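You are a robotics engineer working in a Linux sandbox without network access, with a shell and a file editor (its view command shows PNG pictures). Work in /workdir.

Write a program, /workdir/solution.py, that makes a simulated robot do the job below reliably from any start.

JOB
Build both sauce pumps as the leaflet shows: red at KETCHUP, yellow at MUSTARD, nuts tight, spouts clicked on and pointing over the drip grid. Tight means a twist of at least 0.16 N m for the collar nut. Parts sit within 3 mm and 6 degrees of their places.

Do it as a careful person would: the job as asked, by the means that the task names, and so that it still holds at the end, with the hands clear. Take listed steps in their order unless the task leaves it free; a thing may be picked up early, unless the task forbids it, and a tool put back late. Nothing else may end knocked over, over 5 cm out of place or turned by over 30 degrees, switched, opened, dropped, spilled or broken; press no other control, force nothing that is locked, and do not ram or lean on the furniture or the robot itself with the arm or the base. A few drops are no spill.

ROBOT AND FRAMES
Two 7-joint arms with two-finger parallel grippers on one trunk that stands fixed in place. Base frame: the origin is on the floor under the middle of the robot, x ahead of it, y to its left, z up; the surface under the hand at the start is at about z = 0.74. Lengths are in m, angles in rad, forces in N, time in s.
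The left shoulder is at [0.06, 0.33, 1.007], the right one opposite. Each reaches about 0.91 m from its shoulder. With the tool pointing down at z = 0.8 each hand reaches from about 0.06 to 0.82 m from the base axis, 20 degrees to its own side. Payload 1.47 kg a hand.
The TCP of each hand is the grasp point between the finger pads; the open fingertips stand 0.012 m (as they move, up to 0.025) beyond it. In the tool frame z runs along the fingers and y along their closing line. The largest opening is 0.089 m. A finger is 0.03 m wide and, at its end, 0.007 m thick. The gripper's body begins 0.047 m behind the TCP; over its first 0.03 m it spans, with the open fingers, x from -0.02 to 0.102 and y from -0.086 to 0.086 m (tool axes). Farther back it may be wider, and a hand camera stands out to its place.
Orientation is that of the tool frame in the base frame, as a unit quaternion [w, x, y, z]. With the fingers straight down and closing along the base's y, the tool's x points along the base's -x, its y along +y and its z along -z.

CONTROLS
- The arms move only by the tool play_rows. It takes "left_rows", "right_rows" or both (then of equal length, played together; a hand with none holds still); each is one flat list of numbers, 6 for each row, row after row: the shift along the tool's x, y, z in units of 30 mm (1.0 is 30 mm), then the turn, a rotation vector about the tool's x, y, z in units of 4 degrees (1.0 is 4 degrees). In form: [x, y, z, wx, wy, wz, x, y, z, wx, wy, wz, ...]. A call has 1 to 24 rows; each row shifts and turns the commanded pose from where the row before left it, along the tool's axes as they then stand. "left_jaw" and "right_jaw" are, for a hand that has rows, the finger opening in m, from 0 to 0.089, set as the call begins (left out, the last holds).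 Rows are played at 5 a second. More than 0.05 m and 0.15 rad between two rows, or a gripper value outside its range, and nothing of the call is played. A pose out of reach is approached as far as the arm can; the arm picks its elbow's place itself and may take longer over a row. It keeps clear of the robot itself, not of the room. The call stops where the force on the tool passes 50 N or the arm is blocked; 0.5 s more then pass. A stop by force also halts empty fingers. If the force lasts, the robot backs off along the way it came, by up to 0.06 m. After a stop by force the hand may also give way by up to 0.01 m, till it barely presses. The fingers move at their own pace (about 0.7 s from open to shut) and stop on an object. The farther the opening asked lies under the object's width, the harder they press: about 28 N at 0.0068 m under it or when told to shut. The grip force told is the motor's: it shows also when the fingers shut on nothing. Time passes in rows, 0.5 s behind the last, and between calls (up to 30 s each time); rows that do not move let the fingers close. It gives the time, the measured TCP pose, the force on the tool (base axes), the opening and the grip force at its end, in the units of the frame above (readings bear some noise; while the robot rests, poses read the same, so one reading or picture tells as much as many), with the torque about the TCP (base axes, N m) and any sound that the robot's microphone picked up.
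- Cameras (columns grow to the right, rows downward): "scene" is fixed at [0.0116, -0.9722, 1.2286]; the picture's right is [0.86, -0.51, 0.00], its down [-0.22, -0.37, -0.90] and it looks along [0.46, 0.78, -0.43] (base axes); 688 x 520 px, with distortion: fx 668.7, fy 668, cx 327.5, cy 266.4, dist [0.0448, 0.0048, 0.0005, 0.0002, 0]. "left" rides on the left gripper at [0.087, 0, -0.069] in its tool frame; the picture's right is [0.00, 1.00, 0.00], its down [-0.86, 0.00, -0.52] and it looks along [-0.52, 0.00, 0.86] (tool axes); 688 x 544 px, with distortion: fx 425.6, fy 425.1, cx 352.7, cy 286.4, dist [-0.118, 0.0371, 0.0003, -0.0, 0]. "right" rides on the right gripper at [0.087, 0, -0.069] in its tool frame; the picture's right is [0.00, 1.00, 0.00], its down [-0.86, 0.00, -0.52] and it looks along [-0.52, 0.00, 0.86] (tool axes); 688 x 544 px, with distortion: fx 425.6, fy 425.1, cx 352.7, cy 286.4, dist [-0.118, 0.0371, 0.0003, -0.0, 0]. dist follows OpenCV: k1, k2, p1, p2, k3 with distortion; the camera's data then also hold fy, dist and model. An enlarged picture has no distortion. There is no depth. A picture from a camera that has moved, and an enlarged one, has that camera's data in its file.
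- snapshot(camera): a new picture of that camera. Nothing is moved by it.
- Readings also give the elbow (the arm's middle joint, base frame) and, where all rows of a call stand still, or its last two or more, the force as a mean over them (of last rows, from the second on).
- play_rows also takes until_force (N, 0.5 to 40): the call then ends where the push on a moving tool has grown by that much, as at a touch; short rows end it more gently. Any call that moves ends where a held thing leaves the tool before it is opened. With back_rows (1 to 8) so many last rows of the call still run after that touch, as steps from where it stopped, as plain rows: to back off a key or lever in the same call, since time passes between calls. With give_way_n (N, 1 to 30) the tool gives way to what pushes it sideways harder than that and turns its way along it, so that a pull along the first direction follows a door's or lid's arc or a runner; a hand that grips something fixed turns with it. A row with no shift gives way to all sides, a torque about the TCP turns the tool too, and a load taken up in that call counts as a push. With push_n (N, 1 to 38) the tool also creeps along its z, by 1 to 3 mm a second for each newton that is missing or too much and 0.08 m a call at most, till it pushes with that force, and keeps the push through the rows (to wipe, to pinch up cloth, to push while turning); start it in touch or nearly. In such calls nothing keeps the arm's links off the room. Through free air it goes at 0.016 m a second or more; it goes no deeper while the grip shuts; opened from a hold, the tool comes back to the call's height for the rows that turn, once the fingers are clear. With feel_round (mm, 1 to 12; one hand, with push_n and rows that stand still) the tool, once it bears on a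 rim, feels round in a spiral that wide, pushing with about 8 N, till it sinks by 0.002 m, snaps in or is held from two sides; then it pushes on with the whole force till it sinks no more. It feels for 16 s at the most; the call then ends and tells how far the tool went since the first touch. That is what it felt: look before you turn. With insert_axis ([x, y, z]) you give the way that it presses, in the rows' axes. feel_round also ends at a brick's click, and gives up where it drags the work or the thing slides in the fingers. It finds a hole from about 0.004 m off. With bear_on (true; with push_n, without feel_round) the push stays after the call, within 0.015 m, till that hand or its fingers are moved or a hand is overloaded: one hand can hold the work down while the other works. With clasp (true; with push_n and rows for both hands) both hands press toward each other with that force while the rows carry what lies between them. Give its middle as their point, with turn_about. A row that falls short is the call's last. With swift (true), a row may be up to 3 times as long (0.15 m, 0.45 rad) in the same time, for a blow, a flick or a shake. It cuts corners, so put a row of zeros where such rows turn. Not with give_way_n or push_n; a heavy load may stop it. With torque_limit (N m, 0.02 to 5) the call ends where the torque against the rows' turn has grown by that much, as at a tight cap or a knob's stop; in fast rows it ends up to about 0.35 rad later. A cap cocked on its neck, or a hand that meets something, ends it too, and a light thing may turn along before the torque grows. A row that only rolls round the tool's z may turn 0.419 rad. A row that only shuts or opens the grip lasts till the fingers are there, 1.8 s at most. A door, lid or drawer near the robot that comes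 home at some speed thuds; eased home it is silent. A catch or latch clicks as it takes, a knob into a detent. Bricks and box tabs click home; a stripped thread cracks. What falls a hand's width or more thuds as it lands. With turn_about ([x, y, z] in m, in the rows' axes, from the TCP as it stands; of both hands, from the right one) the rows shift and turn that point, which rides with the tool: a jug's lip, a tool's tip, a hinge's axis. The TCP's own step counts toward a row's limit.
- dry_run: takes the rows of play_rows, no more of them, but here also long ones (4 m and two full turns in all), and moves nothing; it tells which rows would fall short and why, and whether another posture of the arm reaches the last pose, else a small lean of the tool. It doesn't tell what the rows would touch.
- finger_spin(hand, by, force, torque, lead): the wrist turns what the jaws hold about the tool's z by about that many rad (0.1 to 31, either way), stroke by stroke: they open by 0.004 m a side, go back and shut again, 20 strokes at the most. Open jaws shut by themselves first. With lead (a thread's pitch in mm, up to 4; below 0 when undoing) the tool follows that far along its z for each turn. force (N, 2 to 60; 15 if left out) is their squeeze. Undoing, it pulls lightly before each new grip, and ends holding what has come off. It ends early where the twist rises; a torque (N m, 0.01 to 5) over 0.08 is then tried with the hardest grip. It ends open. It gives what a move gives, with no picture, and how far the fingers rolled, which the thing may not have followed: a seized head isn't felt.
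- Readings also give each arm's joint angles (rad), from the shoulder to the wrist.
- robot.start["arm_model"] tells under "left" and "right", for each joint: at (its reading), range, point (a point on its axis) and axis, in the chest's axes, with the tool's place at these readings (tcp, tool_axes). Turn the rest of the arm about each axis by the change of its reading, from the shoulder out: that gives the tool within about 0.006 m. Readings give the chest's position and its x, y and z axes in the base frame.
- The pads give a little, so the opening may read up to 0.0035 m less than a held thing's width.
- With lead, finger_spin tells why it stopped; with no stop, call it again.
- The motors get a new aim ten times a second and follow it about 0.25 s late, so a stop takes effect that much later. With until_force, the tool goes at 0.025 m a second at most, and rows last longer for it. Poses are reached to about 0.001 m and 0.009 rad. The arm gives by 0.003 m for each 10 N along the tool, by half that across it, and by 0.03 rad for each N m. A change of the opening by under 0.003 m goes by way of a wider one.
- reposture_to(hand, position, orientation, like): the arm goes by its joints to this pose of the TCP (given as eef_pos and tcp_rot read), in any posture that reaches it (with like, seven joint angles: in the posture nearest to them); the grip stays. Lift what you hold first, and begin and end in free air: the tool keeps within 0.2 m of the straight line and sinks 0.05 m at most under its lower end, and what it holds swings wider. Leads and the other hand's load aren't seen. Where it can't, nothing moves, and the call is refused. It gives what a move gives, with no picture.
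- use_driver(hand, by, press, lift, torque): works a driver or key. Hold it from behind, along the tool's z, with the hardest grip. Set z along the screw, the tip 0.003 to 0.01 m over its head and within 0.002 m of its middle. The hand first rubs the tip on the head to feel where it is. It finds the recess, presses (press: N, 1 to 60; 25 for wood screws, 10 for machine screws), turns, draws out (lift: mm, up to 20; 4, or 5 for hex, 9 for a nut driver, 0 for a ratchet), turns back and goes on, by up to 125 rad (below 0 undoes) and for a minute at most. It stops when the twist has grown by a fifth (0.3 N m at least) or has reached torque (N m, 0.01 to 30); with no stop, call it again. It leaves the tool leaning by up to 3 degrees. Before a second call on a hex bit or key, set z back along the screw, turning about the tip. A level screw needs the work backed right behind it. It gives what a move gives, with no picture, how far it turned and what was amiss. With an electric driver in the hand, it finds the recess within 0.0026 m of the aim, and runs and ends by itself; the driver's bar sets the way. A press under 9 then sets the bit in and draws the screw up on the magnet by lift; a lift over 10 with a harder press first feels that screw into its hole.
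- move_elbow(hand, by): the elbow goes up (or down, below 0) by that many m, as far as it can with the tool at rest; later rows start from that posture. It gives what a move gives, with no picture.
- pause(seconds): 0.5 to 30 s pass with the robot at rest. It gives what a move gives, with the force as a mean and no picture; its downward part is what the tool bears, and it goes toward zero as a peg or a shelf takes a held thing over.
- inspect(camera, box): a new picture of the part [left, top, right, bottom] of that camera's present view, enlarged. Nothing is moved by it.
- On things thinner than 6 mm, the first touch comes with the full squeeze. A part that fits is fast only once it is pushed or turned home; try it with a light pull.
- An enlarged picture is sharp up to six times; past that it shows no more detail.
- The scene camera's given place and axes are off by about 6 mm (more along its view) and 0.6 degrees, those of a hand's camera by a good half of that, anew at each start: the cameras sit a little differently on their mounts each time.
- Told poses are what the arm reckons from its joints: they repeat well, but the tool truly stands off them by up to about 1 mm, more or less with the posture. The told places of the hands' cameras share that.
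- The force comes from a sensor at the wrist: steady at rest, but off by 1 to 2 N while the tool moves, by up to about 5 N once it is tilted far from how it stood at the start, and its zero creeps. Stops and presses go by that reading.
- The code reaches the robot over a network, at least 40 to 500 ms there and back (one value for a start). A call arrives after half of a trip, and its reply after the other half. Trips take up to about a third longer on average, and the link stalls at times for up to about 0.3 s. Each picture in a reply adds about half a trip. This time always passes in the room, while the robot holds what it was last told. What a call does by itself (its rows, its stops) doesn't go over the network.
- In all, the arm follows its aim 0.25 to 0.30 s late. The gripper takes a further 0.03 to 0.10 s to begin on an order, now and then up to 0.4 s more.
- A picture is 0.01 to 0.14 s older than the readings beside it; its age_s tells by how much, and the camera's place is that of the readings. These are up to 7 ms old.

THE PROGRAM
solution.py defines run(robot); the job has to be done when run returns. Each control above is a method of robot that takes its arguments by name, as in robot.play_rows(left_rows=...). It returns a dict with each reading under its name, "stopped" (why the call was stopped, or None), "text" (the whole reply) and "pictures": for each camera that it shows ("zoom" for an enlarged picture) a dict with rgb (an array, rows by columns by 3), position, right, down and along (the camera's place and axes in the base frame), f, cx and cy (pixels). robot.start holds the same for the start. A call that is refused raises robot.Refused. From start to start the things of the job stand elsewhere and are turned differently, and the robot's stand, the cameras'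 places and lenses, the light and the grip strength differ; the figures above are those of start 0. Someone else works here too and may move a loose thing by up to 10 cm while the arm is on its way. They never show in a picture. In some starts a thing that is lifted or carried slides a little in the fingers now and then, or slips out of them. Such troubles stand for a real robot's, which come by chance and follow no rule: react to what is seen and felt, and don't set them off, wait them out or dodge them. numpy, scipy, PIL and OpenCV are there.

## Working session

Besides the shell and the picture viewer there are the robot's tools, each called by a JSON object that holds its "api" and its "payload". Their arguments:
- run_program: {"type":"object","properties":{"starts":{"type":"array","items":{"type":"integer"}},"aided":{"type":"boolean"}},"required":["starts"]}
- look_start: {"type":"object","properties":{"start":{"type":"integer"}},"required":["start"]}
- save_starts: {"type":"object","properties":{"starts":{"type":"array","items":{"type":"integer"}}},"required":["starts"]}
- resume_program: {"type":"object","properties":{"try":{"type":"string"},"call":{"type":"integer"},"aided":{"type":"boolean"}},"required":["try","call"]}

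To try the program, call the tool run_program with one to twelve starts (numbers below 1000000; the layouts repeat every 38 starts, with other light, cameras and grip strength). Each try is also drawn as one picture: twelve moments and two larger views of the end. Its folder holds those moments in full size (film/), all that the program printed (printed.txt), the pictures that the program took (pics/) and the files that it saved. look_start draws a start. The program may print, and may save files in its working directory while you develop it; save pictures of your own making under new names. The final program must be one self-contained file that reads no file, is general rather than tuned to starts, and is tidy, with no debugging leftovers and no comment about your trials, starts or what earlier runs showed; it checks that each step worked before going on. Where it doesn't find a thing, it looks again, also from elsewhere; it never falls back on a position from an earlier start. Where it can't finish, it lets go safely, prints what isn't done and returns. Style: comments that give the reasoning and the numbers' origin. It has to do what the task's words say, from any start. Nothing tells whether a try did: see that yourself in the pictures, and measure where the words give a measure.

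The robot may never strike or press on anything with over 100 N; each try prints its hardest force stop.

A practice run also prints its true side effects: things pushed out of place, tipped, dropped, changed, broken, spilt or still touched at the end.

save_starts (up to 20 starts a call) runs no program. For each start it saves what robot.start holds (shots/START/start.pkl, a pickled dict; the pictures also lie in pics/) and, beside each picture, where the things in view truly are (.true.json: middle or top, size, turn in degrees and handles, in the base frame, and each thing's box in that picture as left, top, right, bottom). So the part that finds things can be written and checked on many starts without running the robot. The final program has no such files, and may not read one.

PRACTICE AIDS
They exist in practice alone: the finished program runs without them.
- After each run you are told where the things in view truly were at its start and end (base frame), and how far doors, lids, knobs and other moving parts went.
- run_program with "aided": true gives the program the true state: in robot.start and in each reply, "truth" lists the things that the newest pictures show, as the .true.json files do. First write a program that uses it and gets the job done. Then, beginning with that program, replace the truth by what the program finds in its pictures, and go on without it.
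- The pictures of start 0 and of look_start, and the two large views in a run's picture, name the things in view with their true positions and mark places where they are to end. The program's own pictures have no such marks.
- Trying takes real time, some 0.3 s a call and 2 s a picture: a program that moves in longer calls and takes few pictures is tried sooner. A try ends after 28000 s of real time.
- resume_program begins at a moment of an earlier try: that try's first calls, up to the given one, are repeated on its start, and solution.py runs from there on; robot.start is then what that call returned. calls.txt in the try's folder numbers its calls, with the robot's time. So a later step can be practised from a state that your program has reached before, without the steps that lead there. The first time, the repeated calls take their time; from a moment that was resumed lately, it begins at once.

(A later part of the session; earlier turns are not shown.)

```bash
cd /workdir; cat src/e_bench.py src/f_hand.py
```

```text
# ---------------------------------------------------------------- what stands where

WANTED = {'stand': 1, 'grid': 1, 'jar': 2, 'lid': 2, 'spout': 2, 'nut': 2, 'plunger': 2, 'ring': 2,
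          'cylinder': 2, 'spring': 2, 'ball': 2}  # the plainest things first
# The turn after which a thing looks the same again; all others are round.
PERIOD = {'tray': np.pi, 'stand': 2 * np.pi, 'grid': np.pi, 'spout': 2 * np.pi}
ON_FLOOR = [0.01, 0.01, 0, 0, 0, 0.1]  # the leeway of a thing that rests on a level surface


class Thing:
    def __init__(self, kind, pose, colour=None, shape=None):
        self.kind, self.pose, self.colour = kind, pose, colour
        self.shape = shape or SHAPES[kind]
        self.pump = None  # the pump that it has been built into

    def __str__(self):
        return f'{self.colour} {self.kind}' if self.colour else self.kind

    @property
    def middle(self):
        return self.pose @ (self.shape.height / 2 * UP)

    def columns(self, pose=None):
        """Its solids as upright columns with rounded outlines, rows of
        [x, y, yaw, half length, half width, rounding, top]."""
        pose, rows = pose or self.pose, []
        for solid in self.shape.solids:
            corners, own = pose @ solid.corners(), pose @ solid.pose
            if solid.is_round and abs(own.R[2, 2]) > 0.99:
                rows.append([*own.p[:2], 0, 0, 0, solid.half[0], corners[:, 2].max()])
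            else:
                middle, size, angle = cv2.minAreaRect(corners[:, :2].astype(np.float32))
                rows.append([*middle, np.radians(angle), size[0] / 2, size[1] / 2, 0, corners[:, 2].max()])
        return np.array(rows)


def sideways(points, columns):
    """Distances from above between each point and each column; below 0 inside."""
    dx, dy = points[..., 0, None] - columns[:, 0], points[..., 1, None] - columns[:, 1]
    c, s = np.cos(columns[:, 2]), np.sin(columns[:, 2])
    a, b = np.abs(c * dx + s * dy) - columns[:, 3], np.abs(c * dy - s * dx) - columns[:, 4]
    return np.hypot(np.maximum(a, 0), np.maximum(b, 0)) + np.minimum(np.maximum(a, b), 0) - columns[:, 5]


def gap(points, columns):
    """How near the points come to the columns, up to 30 mm."""
    middle = points.mean(0)
    columns = columns[(columns[:, 6] > points[:, 2].min() - 0.03)
                      & (sideways(middle, columns) < apart(points, middle).max() + 0.03)]
    points = points[points[:, 2] < columns[:, 6].max(initial=0) + 0.03]
    distances = np.hypot(np.maximum(sideways(points, columns), 0), np.maximum(points[:, 2:] - columns[:, 6], 0))
    return distances.min(initial=0.03)


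def colour_of(views, shape, pose, share=0.5):
    """Which of the shape's colours its skin shows there; None if it shows none of them."""
    if shape.colour is None:
        return 'any'
    skin, best = np.concatenate(shape.skin), (share, None)
    for name in ('red', 'yellow') if shape.colour == 'sauce' else (shape.colour,):
        seen = [v.colours(pose @ shape.visible(skin, pose.inverse() @ v.eye)[:, :3]) for v in views]
        shares = sorted(is_colour(name, rgb).mean() for rgb in seen if len(rgb) > 5)
        if shares and np.mean(shares[-2:]) > best[0]:
            best = np.mean(shares[-2:]), name
    return best[1]


def is_on_table(views, shape, pose):
    """Whether table or tray shows round about, not the room's floor or the robot's base."""
    reach = apart(pose @ shape.corners, pose.p).max() + 0.008
    around = np.r_[pose.p[:2], TABLE] + reach * level(np.arange(24) * np.pi / 12)
    rgb = np.concatenate([v.colours(around) for v in views[:2]])
    return (is_colour('pale', rgb) | is_colour('teal', rgb)).sum() > 0.4 * len(rgb)


def find_leaflet(views):
    """The leaflet as a staircase of blocks under the slanted plane that its print lies in."""
    sift, points = cv2.SIFT_create(1200), [np.zeros((0, 3))]
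    marks = [(v, *sift.detectAndCompute(cv2.cvtColor(v.rgb, cv2.COLOR_RGB2GRAY), v.clear)) for v in views]
    for i, (a, keys_a, looks_a) in enumerate(marks):
        for b, keys_b, looks_b in marks[:i]:
            if not 0.1 < apart(a.eye, b.eye) < 0.32 or min(len(keys_a), len(keys_b)) < 2:
                continue
            pairs = [m for m, n in cv2.BFMatcher().knnMatch(looks_a, looks_b, k=2) if m.distance < 0.75 * n.distance]
            if pairs:
                u, v = a.rays([keys_a[m.queryIdx].pt for m in pairs]), b.rays([keys_b[m.trainIdx].pt for m in pairs])
                normal = np.cross(u, v)
                depth = (np.cross(b.eye - a.eye, v) * normal).sum(1) / ((normal ** 2).sum(1) + 1e-12)
                meet = (np.abs(unit(normal) @ (b.eye - a.eye)) < 0.003) & (depth > 0.1) & (depth < 0.8)
                points.append((a.eye + depth[:, None] * u)[meet])
    points = np.concatenate(points)
    points = points[(points[:, 2] > TABLE + 0.02) & (np.abs(points[:, 1]) < 0.5)]
    chance, board = np.random.default_rng(0), points[:0]
    for a, b, c in chance.choice(points, (2000, 3)) if len(points) else ():
        normal = unit(np.cross(b - a, c - a))
        near = np.abs((points - a) @ normal) < 0.004
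        if 0.25 < abs(normal[2]) < 0.85 and near.sum() > len(board):
            board = points[near]
    if len(board) < 25:
        return None
    normal = np.linalg.svd(board - board.mean(0), full_matrices=False)[2][2]
    normal *= np.sign(normal[2])
    slope = np.hypot(normal[0], normal[1]) / normal[2]
    pose = Pose(board.mean(0), turn(compass(-normal) * UP))
    pose = Pose(pose @ [(TABLE - pose.p[2]) / slope, 0, TABLE - pose.p[2]], pose.R)
    local = pose.inverse() @ board / MM
    log('leaflet', len(points), len(board), pose, round(slope, 2), np.percentile(local, [0, 1, 99, 100], axis=0).round().T.tolist())  #DBG
    across = np.percentile(local[:, 1], [1, 99]) + [-25, 25]  # the print ends short of the board's sides
    tops = np.arange(20, 281, 20)                             # the board is about 270 mm high
    steps = [block(((top - 20) / slope - 5, 280 / slope + 40), across, (0, top)) for top in tops]
    return Thing('leaflet', pose, shape=Shape(steps, []))


class Bench:
    """All that is known to stand on the table."""

    def __init__(self, things=()):
        self.things = list(things)

    def all(self, *kinds):
        return [t for t in self.things if t.kind in kinds]

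    def missing(self):
        return [kind for kind, count in WANTED.items() if len(self.all(kind)) < count]

    def columns(self, spare=()):
        return np.concatenate([np.zeros((0, 7))] + [t.columns() for t in self.things if t not in spare])

    def floor(self, point):
        on_tray = any((np.abs(t.pose.inverse() @ point)[:2] < [0.127, 0.167]).all() for t in self.all('tray'))
        return TRAY_FLOOR if on_tray else TABLE

    def as_seen(self, thing, focus):
        """The thing's shape, cut down to its edges near a point and screened by its neighbours."""
        shape, inward = copy(thing.shape), thing.pose.inverse()
        shape.edges = [rows[apart(thing.pose @ rows[:, :3], focus) < 0.1] for rows in shape.edges]
        shape.solids = shape.solids + [Solid(inward @ t.pose @ s.pose, s.half, s.is_round)
                                       for t in self.things if t is not thing for s in t.shape.solids
                                       if apart(t.pose @ s.pose.p, focus) < 0.08 + s.half[:2].max()]
        return shape

    def is_taken(self, kind, pose):
        """Whether a known thing already fills the place."""
        if kind == 'tray':
            return any(apart(t.pose.p, pose.p) < 0.25 for t in self.all('tray'))
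        middle = pose @ (SHAPES[kind].height / 2 * UP)
        return bool((sideways(middle, self.columns(spare=self.all('tray'))) < 0).any())

    def views_of(self, views, point, count=4):
        """The views that show a point most steeply, with no known thing in front of it."""
        columns, showing = self.columns(spare=self.all('tray')), []
        for view in sorted(views, key=lambda v: apart(v.eye, point)):
            sight = point + np.linspace(0.02, 0.6, 40)[:, None] * (view.eye - point)
            if len(view.colours(point[None])) and not ((sideways(sight, columns) < 0) & (sight[:, 2:] < columns[:, 6])).any():
                showing.append(view)
            if len(showing) == count:
                break
        return showing

    def candidates(self, plan, kind, rests):
        """The likeliest poses in the plan, out of these ways of resting turned to every yaw."""
        shape = SHAPES[kind]
        best, which, poses = np.zeros(plan.size, np.float32), np.zeros(plan.size, int), []
        for rest, period in rests:
            # From one yaw to the next, the thing's far ends move by about four cells.
            count = max(1, int(period * apart(rest @ shape.corners, np.zeros(3)).max() / (4 * plan.step)))
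            for yaw in np.arange(count) * period / count:
                poses.append(Pose([0, 0, TABLE + 0.002], turn(yaw * UP)) @ rest)
                score = plan.score(shape, poses[-1])
                which[score > best] = len(poses) - 1
                best = np.maximum(best, score)
        for cell in plan.peaks(best, 400):
            pose = poses[which[tuple(cell)]]
            spot = plan.point(cell, pose.p[2] - 0.002)
            yield Pose(spot + (self.floor(spot) - TABLE) * UP, pose.R), best[tuple(cell)]

    def confirm(self, views, kind, pose):
        """Fit a candidate to the views.  Gives how well the two best of them agree, and the thing."""
        views = [] if self.is_taken(kind, pose) else self.views_of(views, pose @ (SHAPES[kind].height * UP))
        if len(views) < 2 or not colour_of(views, SHAPES[kind], pose, 0.25):
            return 0.0, None
        if SHAPES[kind].colour != 'sauce' and not is_on_table(views, SHAPES[kind], pose):
            return 0.0, None
        options = [(SHAPES[kind], pose)]
        if kind == 'tray':
            options = [(tray(side), pose.turned(a * UP, pose.p)) for side in (-1, 1) for a in (0, np.pi)]
        if kind == 'ball' and (sideways(pose.p, self.columns()) < -0.003).any():  # on its cup, 5 mm higher
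            options = [(SHAPES[kind], pose.shifted(0.005 * UP))]
        results = []
        for shape, start in options:
            yaws = spread(0.04, 0.02) if kind in PERIOD else [0.0]
            shifts = lattice(spread(0.003, 0.001), spread(0.003, 0.001), [0])
            start = scan(views[:3], shape, [start.turned(a * UP, start.p) for a in yaws], shifts, 0.001)
            fitted, shares = fit(views, shape, start, ON_FLOOR)
            colour = colour_of(views, shape, fitted)
            thing = Thing(kind, fitted, colour if shape.colour == 'sauce' else None, shape)
            results.append((np.sort(shares)[-2:].mean() * bool(colour), thing))
        return max(results, key=lambda r: r[0])

    def detect(self, plan, kind, count, rests=None):
        """Add up to count things of a kind, the clearest first.  Gives those added."""
        rests = rests or [(Pose(), PERIOD.get(kind, 0.0))]
        found, added = [], []
        for pose, score in self.candidates(plan, kind, rests):
            agreement, thing = self.confirm(plan.views, kind, pose)
            if thing: found.append((agreement, score, thing))
            clear = sum(f[0] > 0.66 for f in found)  # false ones stay under that
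            if len(found) >= (count + 2 if clear >= count else 25) or score < 0.2:
                break
        found.sort(key=lambda f: -f[0] - f[1])
        log('  ', kind, ' '.join(f'{a:.2f}/{s:.2f}' for a, s, t in found[:count + 2]))  #DBG
        for agreement, score, thing in found:
            twin = thing.colour and any(t.colour == thing.colour for t in self.all(kind))
            if agreement > 0.45 and len(added) < count and not twin and not self.is_taken(kind, thing.pose):
                self.things.append(thing)
                added.append(thing)
        return added



# ---------------------------------------------------------------- the hands

# Palm, body, motor, camera, its bracket and the wrist, in the tool frame; from the task's
# figures and from pictures of one hand taken by the other.
GRIPPER = [block((-22, 22), (-53, 53), (-77, -47)), block((-34, 34), (-52, 52), (-150, -77)),
           block((-60, -28), (-22, 22), (-124, -78)), block((68, 104), (-22, 22), (-92, -47)),
           block((35, 80), (-12, 12), (-130, -80)), drum(50, -290, -150)]
UPPER_ARM, FOREARM, WRIST, WRIST_OFFSET = 0.298, 0.350, 0.2468, 0.076  # from the arm model
REACH = UPPER_ARM + FOREARM - 0.010  # a straight arm follows its rows badly
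MAX_ROLL = 2.75                      # the last joint stops at 3.05 rad


def between(a, b, step=0.04):
    """Poses along the straight way from a to b, each within one row's limit of the last."""
    spin = rotvec(b.R @ a.R.T)
    count = int(max(np.linalg.norm(b.p - a.p) / step, np.linalg.norm(spin) / 0.13)) + 1
    return [Pose(a.p + (b.p - a.p) * s, turn(spin * s) @ a.R) for s in np.arange(1, count + 1) / count]


class Hand:
    """One arm with its gripper and its camera.  All moves start from the measured pose."""

    def __init__(self, robot, side):
        self.robot, self.side = robot, side
        model, chest = robot.start['arm_model'][side], np.array(robot.start['chest position'])
        self.model_joints, self.limits = np.array(model['at']), np.array(model['range'])
        self.model_pose = Pose(model['tcp'] + chest, np.array(model['tool_axes']).T)
        self.pivots, self.axes = model['point'] + chest, np.array(model['axis'])
        self.shoulder = self.pivots[0]
        self.thing = self.hold = None  # what it holds, and that thing's pose in the tool frame
        self.read(robot.start)
        self.mount = np.zeros(6)
        self.lens = View(robot.start['pictures'][side], self.mount)
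        self.camera_seat = self.pose.inverse() @ self.lens.told

    def read(self, reply):
        position, quaternion, force, moment, self.width, joints = (reply[f'{self.side}_{name}'] for name in (
            'eef_pos', 'tcp_rot', 'force', 'moment', 'gripper_width', 'joint angles'))
        self.pose = Pose(position, Rotation.from_quat(np.roll(quaternion, -1)).as_matrix())
        self.force, self.moment, self.joints = np.array(force), np.array(moment), np.array(joints)
        self.stopped, self.text = reply.get('stopped'), reply.get('text', '')

    def call(self, control, **arguments):
        try:
            reply = getattr(self.robot, control)(**arguments)
        except self.robot.Refused as refusal:
            CALLS[0] += 1; log('REFUSED', control, refusal)  #DBG
            raise Setback(f'the {self.side} arm refused a move: {refusal}') from refusal
        self.read(reply)
        trace(self, control, arguments, reply)  #DBG
        if self.thing and self.width < 0.5 * GRIPS[self.thing.kind].width * MM:
            raise Setback(f'the {self.thing} slipped out of the fingers')
        return reply

    # What the arm can do.

    def forward(self, joints):
        """The tool's pose, and the joints' pivots and axes, at these joint angles."""
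        moved, pivots, axes = Pose(), [], []
        for pivot, axis, angle in zip(self.pivots, self.axes, joints - self.model_joints):
            pivots.append(moved @ pivot)
            axes.append(moved.R @ axis)
            moved = moved @ Pose().turned(axis * angle, pivot)
        return moved @ self.model_pose, np.array(pivots), np.array(axes)

    def bearing(self, point):
        return compass(point - self.shoulder)

    def roll(self, pose):
        """About where the last joint stands in that pose."""
        return wrap(self.bearing(pose @ (-WRIST * UP)) - pose.yaw)

    def wrist(self, pose):
        """Where the forearm ends: beside the tool's axis, on the shoulder's side."""
        point, axis = pose @ (-WRIST * UP), pose.R[:, 2]
        back = self.shoulder - point
        return point + WRIST_OFFSET * unit(back - (back @ axis) * axis)

    def stretch(self, pose):
        return np.linalg.norm(self.wrist(pose) - self.shoulder)

    def reaches(self, pose):
        ahead = pose @ (-WRIST * UP) - self.shoulder
        return (self.stretch(pose) < REACH and abs(self.roll(pose)) < MAX_ROLL
                and np.hypot(ahead[0], ahead[1]) > 0.2 and ahead[0] > 0.1)  # nearer, the elbow is fully bent

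    def drawn_in(self, pose):
        """The pose, moved toward the shoulder as far as the arm's reach demands."""
        for _ in range(3):
            pose = pose.shifted(-max(self.stretch(pose) - REACH, 0) * level(self.bearing(self.wrist(pose))))
        return pose

    def posture(self, pose):
        """Joint angles for a pose, with the elbow straight up; None if there are none."""
        sense, free = self.axes[0, 2], [0, 1, 3, 4, 5, 6]
        joints = np.array([sense * self.bearing(self.wrist(pose)), 0, 0, 2.0, 0, 1.1, sense * self.roll(pose)])
        for _ in range(40):
            now, pivots, axes = self.forward(joints)
            miss = np.r_[pose.p - now.p, 0.3 * rotvec(pose.R @ now.R.T)]
            if np.linalg.norm(miss) < 2e-4:
                return joints if (np.abs(joints - self.limits.mean(1)) < np.ptp(self.limits, axis=1) / 2).all() else None
            J = np.c_[np.cross(axes, now.p - pivots), 0.3 * axes][free].T
            change = J.T @ np.linalg.solve(J @ J.T + 1e-4 * np.eye(6), miss)
            joints[free] += change / max(1.0, np.abs(change).max() / 0.4)
        return None

    def forearm(self, pose):
        """Points along the underside of the forearm, which is about 0.1 m thick."""
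        wrist = self.wrist(pose)
        back, length = unit(self.shoulder - wrist), np.linalg.norm(self.shoulder - wrist)
        cosine = min((FOREARM ** 2 + length ** 2 - UPPER_ARM ** 2) / (2 * FOREARM * length), 1.0)
        side = unit(np.cross(back, UP))
        along = turn(np.arccos(cosine) * side) @ back
        belly = [0.055 * (np.sin(a) * side - np.cos(a) * UP) for a in np.linspace(-1.5, 1.5, 7)]
        return (wrist + np.arange(-0.03, 0.25, 0.02)[:, None, None] * along + belly).reshape(-1, 3)

    # Moves.

    def follow(self, poses, jaw=None, still=1, **options):
        """Play the poses as rows, then so many rows at rest."""
        steps = [a.inverse() @ b for a, b in zip([self.pose] + poses, poses)]
        rows = [np.r_[s.p / 0.03, rotvec(s.R) / np.radians(4)] for s in steps] + [np.zeros(6)] * still
        if jaw is not None:
            options[f'{self.side}_jaw'] = float(jaw)
        for first in range(0, len(rows), 24):
            self.call('play_rows', **{f'{self.side}_rows': np.ravel(rows[first:first + 24]).tolist()}, **options)
            if self.stopped:
                break

    def move(self, pose, jaw=None):
        """A straight move through free air."""
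        self.follow([self.drawn_in(p) for p in between(self.pose, pose)], jaw)
        if self.stopped:
            raise Setback(f'the {self.side} hand was stopped: {self.stopped}')

    def settle(self, pose):
        """The arm lands up to 1 mm off; a second, short move takes most of that out."""
        if np.linalg.norm(self.pose.p - pose.p) > 0.0004:
            self.move(pose)

    def lower(self, z, force=4.0):
        """Straight down to that height, or to a touch.  The force reads up to 2 N off in motion."""
        self.follow(between(self.pose, self.pose.at_height(z), 0.005), until_force=force)
        return bool(self.stopped)

    def swing(self, pose):
        joints = self.posture(pose)
        if joints is None:
            raise Setback(f'the {self.side} arm has no posture for its way')
        self.call('reposture_to', hand=self.side, position=pose.p.tolist(), like=joints.tolist(),
                  orientation=np.roll(Rotation.from_matrix(pose.R).as_quat(), 1).tolist())
        if self.stopped:
            raise Setback(f'the {self.side} hand was stopped: {self.stopped}')

    def set_jaw(self, opening):
        self.follow([], opening, still=4)

    # Pictures.

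    def lens_at(self, pose):
        """The camera as it would stand with the tool in that pose."""
        self.lens.told = pose @ self.camera_seat
        self.lens.remount(self.mount)
        return self.lens

    def look(self, points=None):
        """A picture; enlarged round these points if there are any."""
        self.call('pause', seconds=0.5)  # a picture may be 0.14 s older than its camera's pose
        if points is None:
            picture = self.robot.snapshot(camera=self.side)['pictures'][self.side]
        else:
            size, pixels = np.array(self.lens.rgb.shape[1::-1]), self.lens_at(self.pose).project(points)
            low, high = np.clip([pixels.min(0), pixels.max(0)], 0, size)
            half = size / 2 * np.clip(((high - low) / size).max(), 1 / 6, 1)  # sharp up to six times
            middle = np.clip((low + high) / 2, half, size - half)
            box = [int(round(b)) for b in np.r_[middle - half, middle + half]]
            picture = self.robot.inspect(camera=self.side, box=box)['pictures']['zoom']
        view = View(picture, self.mount)
        view.cover(finger_solids(self.width), self.pose)
        CALLS[0] += 1; keep(self, view, picture); self.call('pause', seconds=0.5) if TRUTH and points is not None else 0  #DBG
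        return view
```

```bash
cd /workdir; cat src/g_planner.py src/h_work.py
```

```text
# ---------------------------------------------------------------- choosing grips

# tips: the fingertips' heights over the part's foot; width: what the jaws read on it;
# openings: to get round it; shifts: how far off the pads' middle it may sit, the last being
# how far a leaning hand takes it toward the fingers' low corner; lean: the most it may be
# inserted with; headings, offsets: the hand's turn on it, and its axis along the closing line.
# Of each choice the first is the safest.
Grip = namedtuple('Grip', 'tips width openings shifts lean headings offsets', defaults=((0, 7, 11), 0.6, (0.0,), (0,)))
GRIPS = {
    'grid': Grip((9,), 32, (35,), (0, 5), 0.45, (np.pi / 2,)),       # by its three middle slats
    'jar': Grip((78,), 5.7, (30, 18), (0, 4), 0.3, (0.0,), (-45, 45)),  # by its wall: it is wider than the jaws
    'lid': Grip((12,), 46, (58, 52)),                                # by its neck
    'cylinder': Grip((99.5,), 32, (44, 38)),                         # above its flange
    'ball': Grip((2,), 16, (28, 21), (0, 7, 12)),
    'spring': Grip((35,), 22.5, (34, 29)),
    'plunger': Grip((80,), 12, (28, 20)),
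    'nut': Grip((3,), 43.5, (56, 49)),
    'ring': Grip((2,), 22, (34, 27)),
    'spout': Grip((6, 15), 34, (46, 40), (0, 6), 0.45,               # with its tube between the fingers
                  (0.0, np.pi, -0.45, 0.45, np.pi - 0.45, np.pi + 0.45)),
}
TILTS = (0.0, 0.15, -0.15, 0.3, -0.3, 0.45, -0.45, 0.6, -0.6, 0.75, 0.9)
BODY = np.concatenate([solid.cloud() for solid in GRIPPER])

# A place is a part's pose with how far the hand must rise straight up from it.  A route takes
# a part between two places in one grasp (the tool's pose in the part's frame), spun at each.
Place = namedtuple('Place', 'pose rise', defaults=(0.04,))
Route = namedtuple('Route', 'cost hand grasp opening first_spin last_spin')


def spun(angle):
    return Pose(R=turn(angle * UP))


def grasps(kind, tilt):
    """The ways to hold an upright part at this tilt, as (cost, grasp, opening)."""
    grip = GRIPS[kind]
    shifts = [-np.sign(tilt) * grip.shifts[-1]] if tilt else sorted({k * s for s in grip.shifts for k in (-1, 1)})
    for tips, shift, heading, offset, opening in product(grip.tips, shifts, grip.headings, grip.offsets, grip.openings):
        height = tips + (15 + shift * np.sign(tilt)) * abs(np.sin(tilt))  # the finger is 30 mm wide
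        R = aim(heading, tilt)
        grasp = Pose(height * MM * UP - R @ [shift * MM, offset * MM, fingertip(grip.width * MM)], R)
        cost = (abs(tilt) + 2 * tilt ** 2 + (0.3 if tilt else 0.05 * abs(shift)) + 0.4 * abs(np.sin(2 * heading))
                + 0.7 * grip.openings.index(opening) + 0.3 * grip.tips.index(tips))
        yield cost, grasp, opening * MM


class Planner:
    """Finds poses in which an arm reaches and touches nothing.  Things count as upright
    columns, so where the hand has room it also has room to come straight down."""

    def __init__(self, bench, hands):
        self.bench, self.hands = bench, hands

    def room(self, hand, opening, part=None, place=None):
        """Gives a function: how near the hand, and what it holds, comes to anything in a pose.
        Working at a thing, the fingers are meant to be near that and the stack that bears it."""
        things = self.bench.things
        tips = [solid.cloud() for solid in finger_solids(opening)]
        at = part and Thing(part.kind, place)
        if at:
            things = [t for t in things if t is not part] + [at]
            near = [t for t in things if t.kind in GRIPS and apart(t.pose.p, at.pose.p) < 0.012]
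        else:
            near = []
            tips += [hand.hold @ solid.cloud() for solid in hand.thing.shape.solids] if hand.thing else []
        tips, table = np.concatenate(tips), [[0, 0, 0, 9, 9, 0, TABLE]]
        columns = np.concatenate([table] + [t.columns() for t in things])
        others = np.concatenate([np.zeros((0, 7)) if at else table] + [t.columns() for t in things if t not in near])

        def measure(pose):
            fingers = gap(pose @ tips, others)
            return fingers and min(fingers, gap(pose @ BODY, columns), gap(hand.forearm(pose), columns))
        return measure

    def best_spin(self, hand, thing, place, grasp, opening, limit=np.inf):
        """The cheapest turn of a grasp about the part's axis, as (cost, spin)."""
        options = []
        for spin in np.arange(0, 2 * np.pi - 0.01, PERIOD.get(thing.kind, np.pi / 12)):
            pose = place.pose @ spun(spin) @ grasp
            top = pose.shifted(place.rise * UP)
            if hand.reaches(pose) and hand.reaches(top):
                stretch = max(hand.stretch(pose), hand.stretch(top))
                options.append((0.1 * abs(hand.roll(pose)) + 15 * max(stretch - 0.59, 0), spin, pose))
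        best, room = (limit, None), None
        for cost, spin, pose in sorted(options, key=lambda o: o[0]):
            if cost >= best[0]:
                break
            room = room or self.room(hand, opening, thing, place.pose)
            free = room(pose)
            cost += 3 * max(1 - free / 0.012, 0) ** 2
            if free > 0.0025 and cost < best[0] and hand.posture(pose) is not None:
                best = cost, spin
        return best

    def route(self, thing, start, end, lean=1.0, hands=None):
        """The cheapest route between two places (or from one, with end None); None if none is."""
        ways = [(*way, hand) for tilt in TILTS if abs(tilt) <= lean for way in grasps(thing.kind, tilt)
                for hand in hands or self.hands]
        best = None
        for cost, grasp, opening, hand in sorted(ways, key=lambda w: w[0]):
            limit, spins = best.cost if best else np.inf, []
            for place in (start, end):
                more, spin = self.best_spin(hand, thing, place, grasp, opening, limit - cost) if place else (0, 0)
                cost, spins = cost + more, spins + [spin]
                if spin is None:
                    break
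            else:
                best = Route(cost, hand, grasp, opening, *spins)
        return best

    def blocker(self, thing):
        """The loose neighbour without which a hand could get at the part, if there is one."""
        loose = [t for t in self.bench.things if t.kind in GRIPS and not t.pump and t is not thing]
        for other in sorted(loose, key=lambda t: apart(t.pose.p, thing.pose.p))[:4]:
            without = Planner(Bench(t for t in self.bench.things if t is not other), self.hands)
            if without.route(thing, Place(thing.pose), None) and self.route(other, Place(other.pose), None):
                return other

    def spots(self, thing, toward):
        """Free places to set a thing down, the handiest first.  All that lies between the
        things on the table is table too."""
        feet = [t.pose @ t.shape.corners for t in self.bench.all('tray', 'stand')] + [[t.pose.p] for t in self.bench.things]
        hull = cv2.convexHull(np.concatenate(feet)[:, :2].astype(np.float32))
        points = lattice(np.arange(0.25, 0.85, 0.02), np.arange(-0.6, 0.6, 0.02), [TABLE])
        points = points[[cv2.pointPolygonTest(hull, tuple(p[:2]), True) > thing.shape.radius + 0.015 for p in points]]
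        columns, cloud = self.bench.columns(spare=[thing]), np.concatenate([s.cloud() for s in thing.shape.solids])
        free = sideways(points, columns) - thing.shape.radius
        elbow_room = free[:, columns[:, 6] > TABLE + 0.03].min(1, initial=0.08)
        cost = apart(points, thing.pose.p) + apart(points, toward) - 4 * elbow_room - 4 * free.min(1, initial=0.025)
        chosen = []
        for i in np.argsort(cost):
            if free[i].min() > 0.01 and all(apart(points[i], other) > 0.05 for other in chosen):
                chosen.append(points[i])
                for yaw in np.arange(0, PERIOD.get(thing.kind, 0.1), np.pi / 4):
                    pose = Pose(points[i]).at_height(self.bench.floor(points[i])) @ spun(yaw)
                    if sideways(pose @ cloud, columns).min() > 0.008:
                        yield Place(pose)

    def relay(self, thing, end, later):
        """A spot and the route to it, from where the planner later can take the part to its end."""
        best = None
        for count, spot in enumerate(self.spots(thing, end.pose.p)):
            first = self.route(thing, Place(thing.pose), spot)
            second = first and later.route(thing, spot, end, GRIPS[thing.kind].lean)
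            if second and (not best or first.cost + second.cost < best[0]):
                best = first.cost + second.cost, spot, first
            if count > (8 if best else 40):
                break
        return best


# ---------------------------------------------------------------- getting about and looking

class Worker:
    """Moves the hands over the bench, and keeps what is known of the bench up to date."""

    def __init__(self, robot):
        self.hands = [Hand(robot, 'right'), Hand(robot, 'left')]
        self.bench = Bench()
        self.planner = Planner(self.bench, self.hands)
        self.parked = []

    def park(self, hand):
        """High up at its own side, out of the other arm's way."""
        if hand not in self.parked:
            side = np.sign(hand.shoulder[1])
            self.travel(hand, Pose([0.27, 0.58 * side, 1.13], aim(0.9 * side)))
            self.parked.append(hand)

    def go(self, hand, goal, jaw=None):
        """To a pose in free air, once the other hand is out of the way."""
        for other in self.hands:
            if other is not hand:
                self.park(other)
        self.parked = [other for other in self.parked if other is not hand]
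        self.travel(hand, goal, jaw)

    def travel(self, hand, goal, jaw=None):
        """Straight if the way is short and clear; else up, over everything by the joints, and down."""
        room, way = self.planner.room(hand, max(hand.width, jaw or 0)), between(hand.pose, goal, 0.015)
        short = apart(hand.pose.p, goal.p) < 0.15 and abs(hand.roll(goal) - hand.roll(hand.pose)) < 0.7
        if not short or min(map(room, way)) < min(room(hand.pose), room(goal), 0.015) - 0.002:
            for z in np.arange(min(hand.pose.p[2], goal.p[2]), 1.3, 0.025):
                start, end = (hand.drawn_in(p.at_height(max(z, p.p[2]))) for p in (hand.pose, goal))
                first, last = hand.posture(start), hand.posture(end)
                first = hand.joints if first is None else first
                if last is not None and all(room(hand.forward(first + s * (last - first))[0]) > 0.028
                                            for s in np.linspace(0, 1, 25)):
                    break
            else:
                raise Setback(f'the {hand.side} hand finds no clear way')
            if start.p[2] > hand.pose.p[2] + 0.002:
                hand.move(start)
            hand.swing(end)
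        if np.linalg.norm(hand.pose.p - goal.p) > 0.003 or short or jaw:
            hand.move(goal, jaw)

    def overlook(self, hand, x, y, height):
        """A whole picture with the camera about that high over a point of the table."""
        room = self.planner.room(hand, hand.width)
        for z in np.arange(TABLE + height, 1.3, 0.04):
            eye = np.array([x, y, z])
            for tilt in (CAMERA_TILT, 0.35, 0.15):  # near the shoulder the wrist needs the room
                R = aim(hand.bearing(eye), tilt)
                pose = hand.drawn_in(Pose(eye - R @ CAMERA, R)).shifted(-0.001 * level(hand.bearing(eye)))
                if hand.reaches(pose) and room(pose) > 0.028:
                    self.go(hand, pose)
                    return [hand.look()]
        return []

    def survey(self, hand, height=0.45, rows=3):
        """Overlapping pictures of the hand's half of the table.  From 0.45 m the fingers
        clear everything, the leaflet included, and every spot shows in two or more."""
        ys = (-0.62, -0.14) if hand.side == 'right' else (0.5, 0.06)
        xs, views = np.linspace(0.36, 0.76, rows), []
        for column, y in enumerate(np.linspace(*ys, rows)):
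            for x in xs[::-1] if column % 2 else xs:
                views += self.overlook(hand, x, y, height)
        return views

    def calibrate(self, hand, views):
        """Look down on the nearest jar from four sides, by rolling the wrist."""
        for jar in sorted(sight_jars(views), key=lambda pose: apart(pose.p, hand.shoulder))[:2]:
            bearing, top, near = hand.bearing(jar.p), jar.p + SHAPES['jar'].height * UP, []
            for tilt in np.arange(0, 0.7, 0.05):
                lean = turn(tilt * np.cross(level(bearing), UP))
                poses = [Pose(top + 0.1 * lean @ UP, lean @ aim(bearing + k * np.pi / 4)) for k in (-3, -1, 1, 3)]
                if hand.stretch(poses[0]) < REACH - 0.008:
                    break
            above = poses[0].shifted(0.12 * UP - 0.06 * level(bearing))
            self.go(hand, above)
            for pose in poses:
                hand.move(pose)
                near.append(hand.look())
            hand.move(Pose(above.p, hand.pose.R))
            around = np.concatenate([view.colours(jar @ SHAPES['jar'].visible(circle(52, 0), view.eye - jar.p)[:, :3])
                                     for view in near])
            jar = jar.at_height(TRAY_FLOOR if is_colour('teal', around).mean() > 0.45 else TABLE)
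            far = [view for view in views if len(view.colours(top[None])) and apart(view.eye, top) < 0.3]
            mount, quality = calibrate(near, far, jar)
            log('calibrated', hand.side, jar, (mount * 1e3).round(2), round(quality, 2))  #DBG
            if quality > 0.8:
                hand.mount = mount
                for view in views:
                    view.remount(mount)
                return True
        return False

    def take_stock(self):
        """Survey the table with both hands, calibrate their cameras and find all things."""
        views = []
        for hand in self.hands:
            for _ in range(3):
                own = self.survey(hand)
                self.bench.things = list(filter(None, [find_leaflet(views + own)]))
                if self.calibrate(hand, own):
                    break
            else:
                raise Setback(f'the {hand.side} camera could not be calibrated on a jar')
            views += own
        self.bench.things = list(filter(None, [find_leaflet(views)]))
        self.recognise(views, ['tray', *WANTED])
        return views

    def recognise(self, views, kinds):
        """Add the missing things of these kinds that the views show."""
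        eyes = np.array([view.eye for view in views])
        corners = eyes.min(0) - 0.2, eyes.max(0) + 0.2
        coarse, fine = Plan(views, *corners, 0.0024), Plan(views, *corners, 0.0012)
        for kind in kinds:
            count = WANTED.get(kind, 2) - len(self.bench.all(kind))
            if count > 0:
                for thing in self.bench.detect(coarse if kind in ('tray', 'stand', 'grid', 'jar') else fine, kind, count):
                    log('found', thing, thing.pose, versus(thing))  #DBG

    def search(self, near=None):
        """Look for what is missing: round where it was last, then everywhere, then from lower."""
        if near is not None:
            hand = min(self.hands, key=lambda h: apart(h.shoulder, near) + 0.15 * (h in self.parked))
            spots = near + 0.1 * level(hand.bearing(near) + np.array([1, 3, 5, 7]) * np.pi / 4)
            self.recognise(sum((self.overlook(hand, x, y, 0.3) for x, y, _ in spots), []), WANTED)
        for height, rows in ((0.45, 3), (0.3, 4)):
            if self.bench.missing():
                self.recognise(sum((self.survey(hand, height, rows) for hand in self.hands), []), WANTED)

    def vantage(self, hand, R, focus, shape, pose):
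        """A pose, with the axes R if it can be, from which most of a shape shows, from near by."""
        room, options = self.planner.room(hand, hand.width), []
        screens = finger_solids(hand.width)
        if hand.thing:
            screens += [Solid(hand.hold @ s.pose, s.half + 0.002, s.is_round) for s in hand.thing.shape.solids]
        whole = sum(map(len, shape.edges)) or 80
        for handicap, axes in ((0.0, R), (0.25, aim(hand.bearing(focus), 0.4))):
            for ahead, _, distance in lattice([0.0, 0.02, 0.045], [0], [0.07, 0.1, 0.13, 0.17, 0.22]):
                tool = Pose(focus - axes @ [ahead, 0, distance], axes)
                if hand.reaches(tool) and room(tool) > 0.015:
                    lens = hand.lens_at(tool)
                    points = shape.outline(pose, lens.eye)[:, :3]
                    pixels = lens.project(points)
                    shown = ((pixels > 15) & (pixels < np.array(lens.rgb.shape[1::-1]) - 15)).all(1)
                    for screen in screens:
                        shown &= ~screen.hides(tool.inverse() @ points, CAMERA)
                    options.append((shown.sum() / whole - 1.5 * distance - handicap, tool))
        if not options:
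            raise Setback(f'the {hand.side} hand has no room to look')
        return max(options, key=lambda option: option[0])[1]

    def measure(self, hand, thing, R, focus=None, leeway=None):
        """Look at a thing from close by and update its pose.  Tells whether it was there."""
        focus = thing.pose @ (thing.shape.height * UP) if focus is None else focus
        shape = self.bench.as_seen(thing, focus)
        self.go(hand, self.vantage(hand, R, focus, shape, thing.pose))
        outline = shape.outline(thing.pose, hand.lens_at(hand.pose).eye)[:, :3]
        view = hand.look((outline[:, None] + lattice([-0.01, 0.01], [-0.01, 0.01], [0])).reshape(-1, 3))
        if hand.thing:
            view.cover(hand.thing.shape.solids, hand.pose @ hand.hold, 0.004)
        pose = thing.pose
        for half, step in ((0.0075, 0.0015), (0.0016, 0.0004)):
            yaws = spread(half / 0.08, step / 0.08) if thing.kind in PERIOD else [0.0]
            shifts = lattice(spread(half, step), spread(half, step), [0])
            pose = scan([view], shape, [pose.turned(yaw * UP, focus) for yaw in yaws], shifts, step)
        leeway = leeway or [0.01, 0.01, 0, 0, 0, 0.1 * (thing.kind in PERIOD)]
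        pose, (share,) = fit([view], shape, pose, leeway, Pose(focus))
        colour = colour_of([view], shape, pose, 0.3)
        log(f'  measure {thing} c{view.number} share {share:.2f} {colour}', pose, 'moved', ((pose.p - thing.pose.p) * 1e3).round(1), versus(thing, pose)); note(kind=thing.kind, pose=pose, before=thing.pose, what='measure', share=share)  #DBG
        if share < 0.45 or not colour or thing.colour not in (None, colour):
            return False
        thing.pose = pose
        return True

    def gauge(self, hand):
        """Where the held part sits between the fingers: it can slide and pitch on the pads."""
        thing, pose = hand.thing, hand.pose @ hand.hold
        view = hand.look(np.concatenate([pose @ solid.corners(0.006) for solid in thing.shape.solids]))
        pivot = hand.pose @ Pose((fingertip(hand.width) - 0.005) * UP)
        for half, step in ((0.008, 0.001), (0.0012, 0.0003)):
            pitches = spread(half * 20, step * 30) if thing.kind != 'ball' else [0.0]
            shifts = lattice(spread(half, step), [0], spread(half, step)) @ pivot.R.T
            pose = scan([view], thing.shape, [pose.turned(a * pivot.R[:, 1], pivot.p) for a in pitches], shifts, step)
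        loose = 0.05 * (thing.kind != 'ball')
        pose, (share,) = fit([view], thing.shape, pose, [0.005, 0.001, 0.005, loose, loose, 0.1 * (thing.kind in PERIOD)], pivot)
        change = hand.pose.inverse() @ pose @ hand.hold.inverse()
        log(f'  gauge {thing} c{view.number} share {share:.2f} foot', (((hand.pose.inverse() @ pose).p - hand.hold.p) * 1e3).round(1), 'grip', ((change @ (hand.pose.inverse() @ pivot.p) - hand.pose.inverse() @ pivot.p) * 1e3).round(1), 'turn', np.degrees(rotvec(change.R)).round(1), 'fit', versus(thing, pose), 'dead', versus(thing, hand.pose @ hand.hold)); note(kind=thing.kind, pose=pose, before=hand.pose @ hand.hold, what='gauge', share=share)  #DBG
        return hand.pose.inverse() @ pose, share
```

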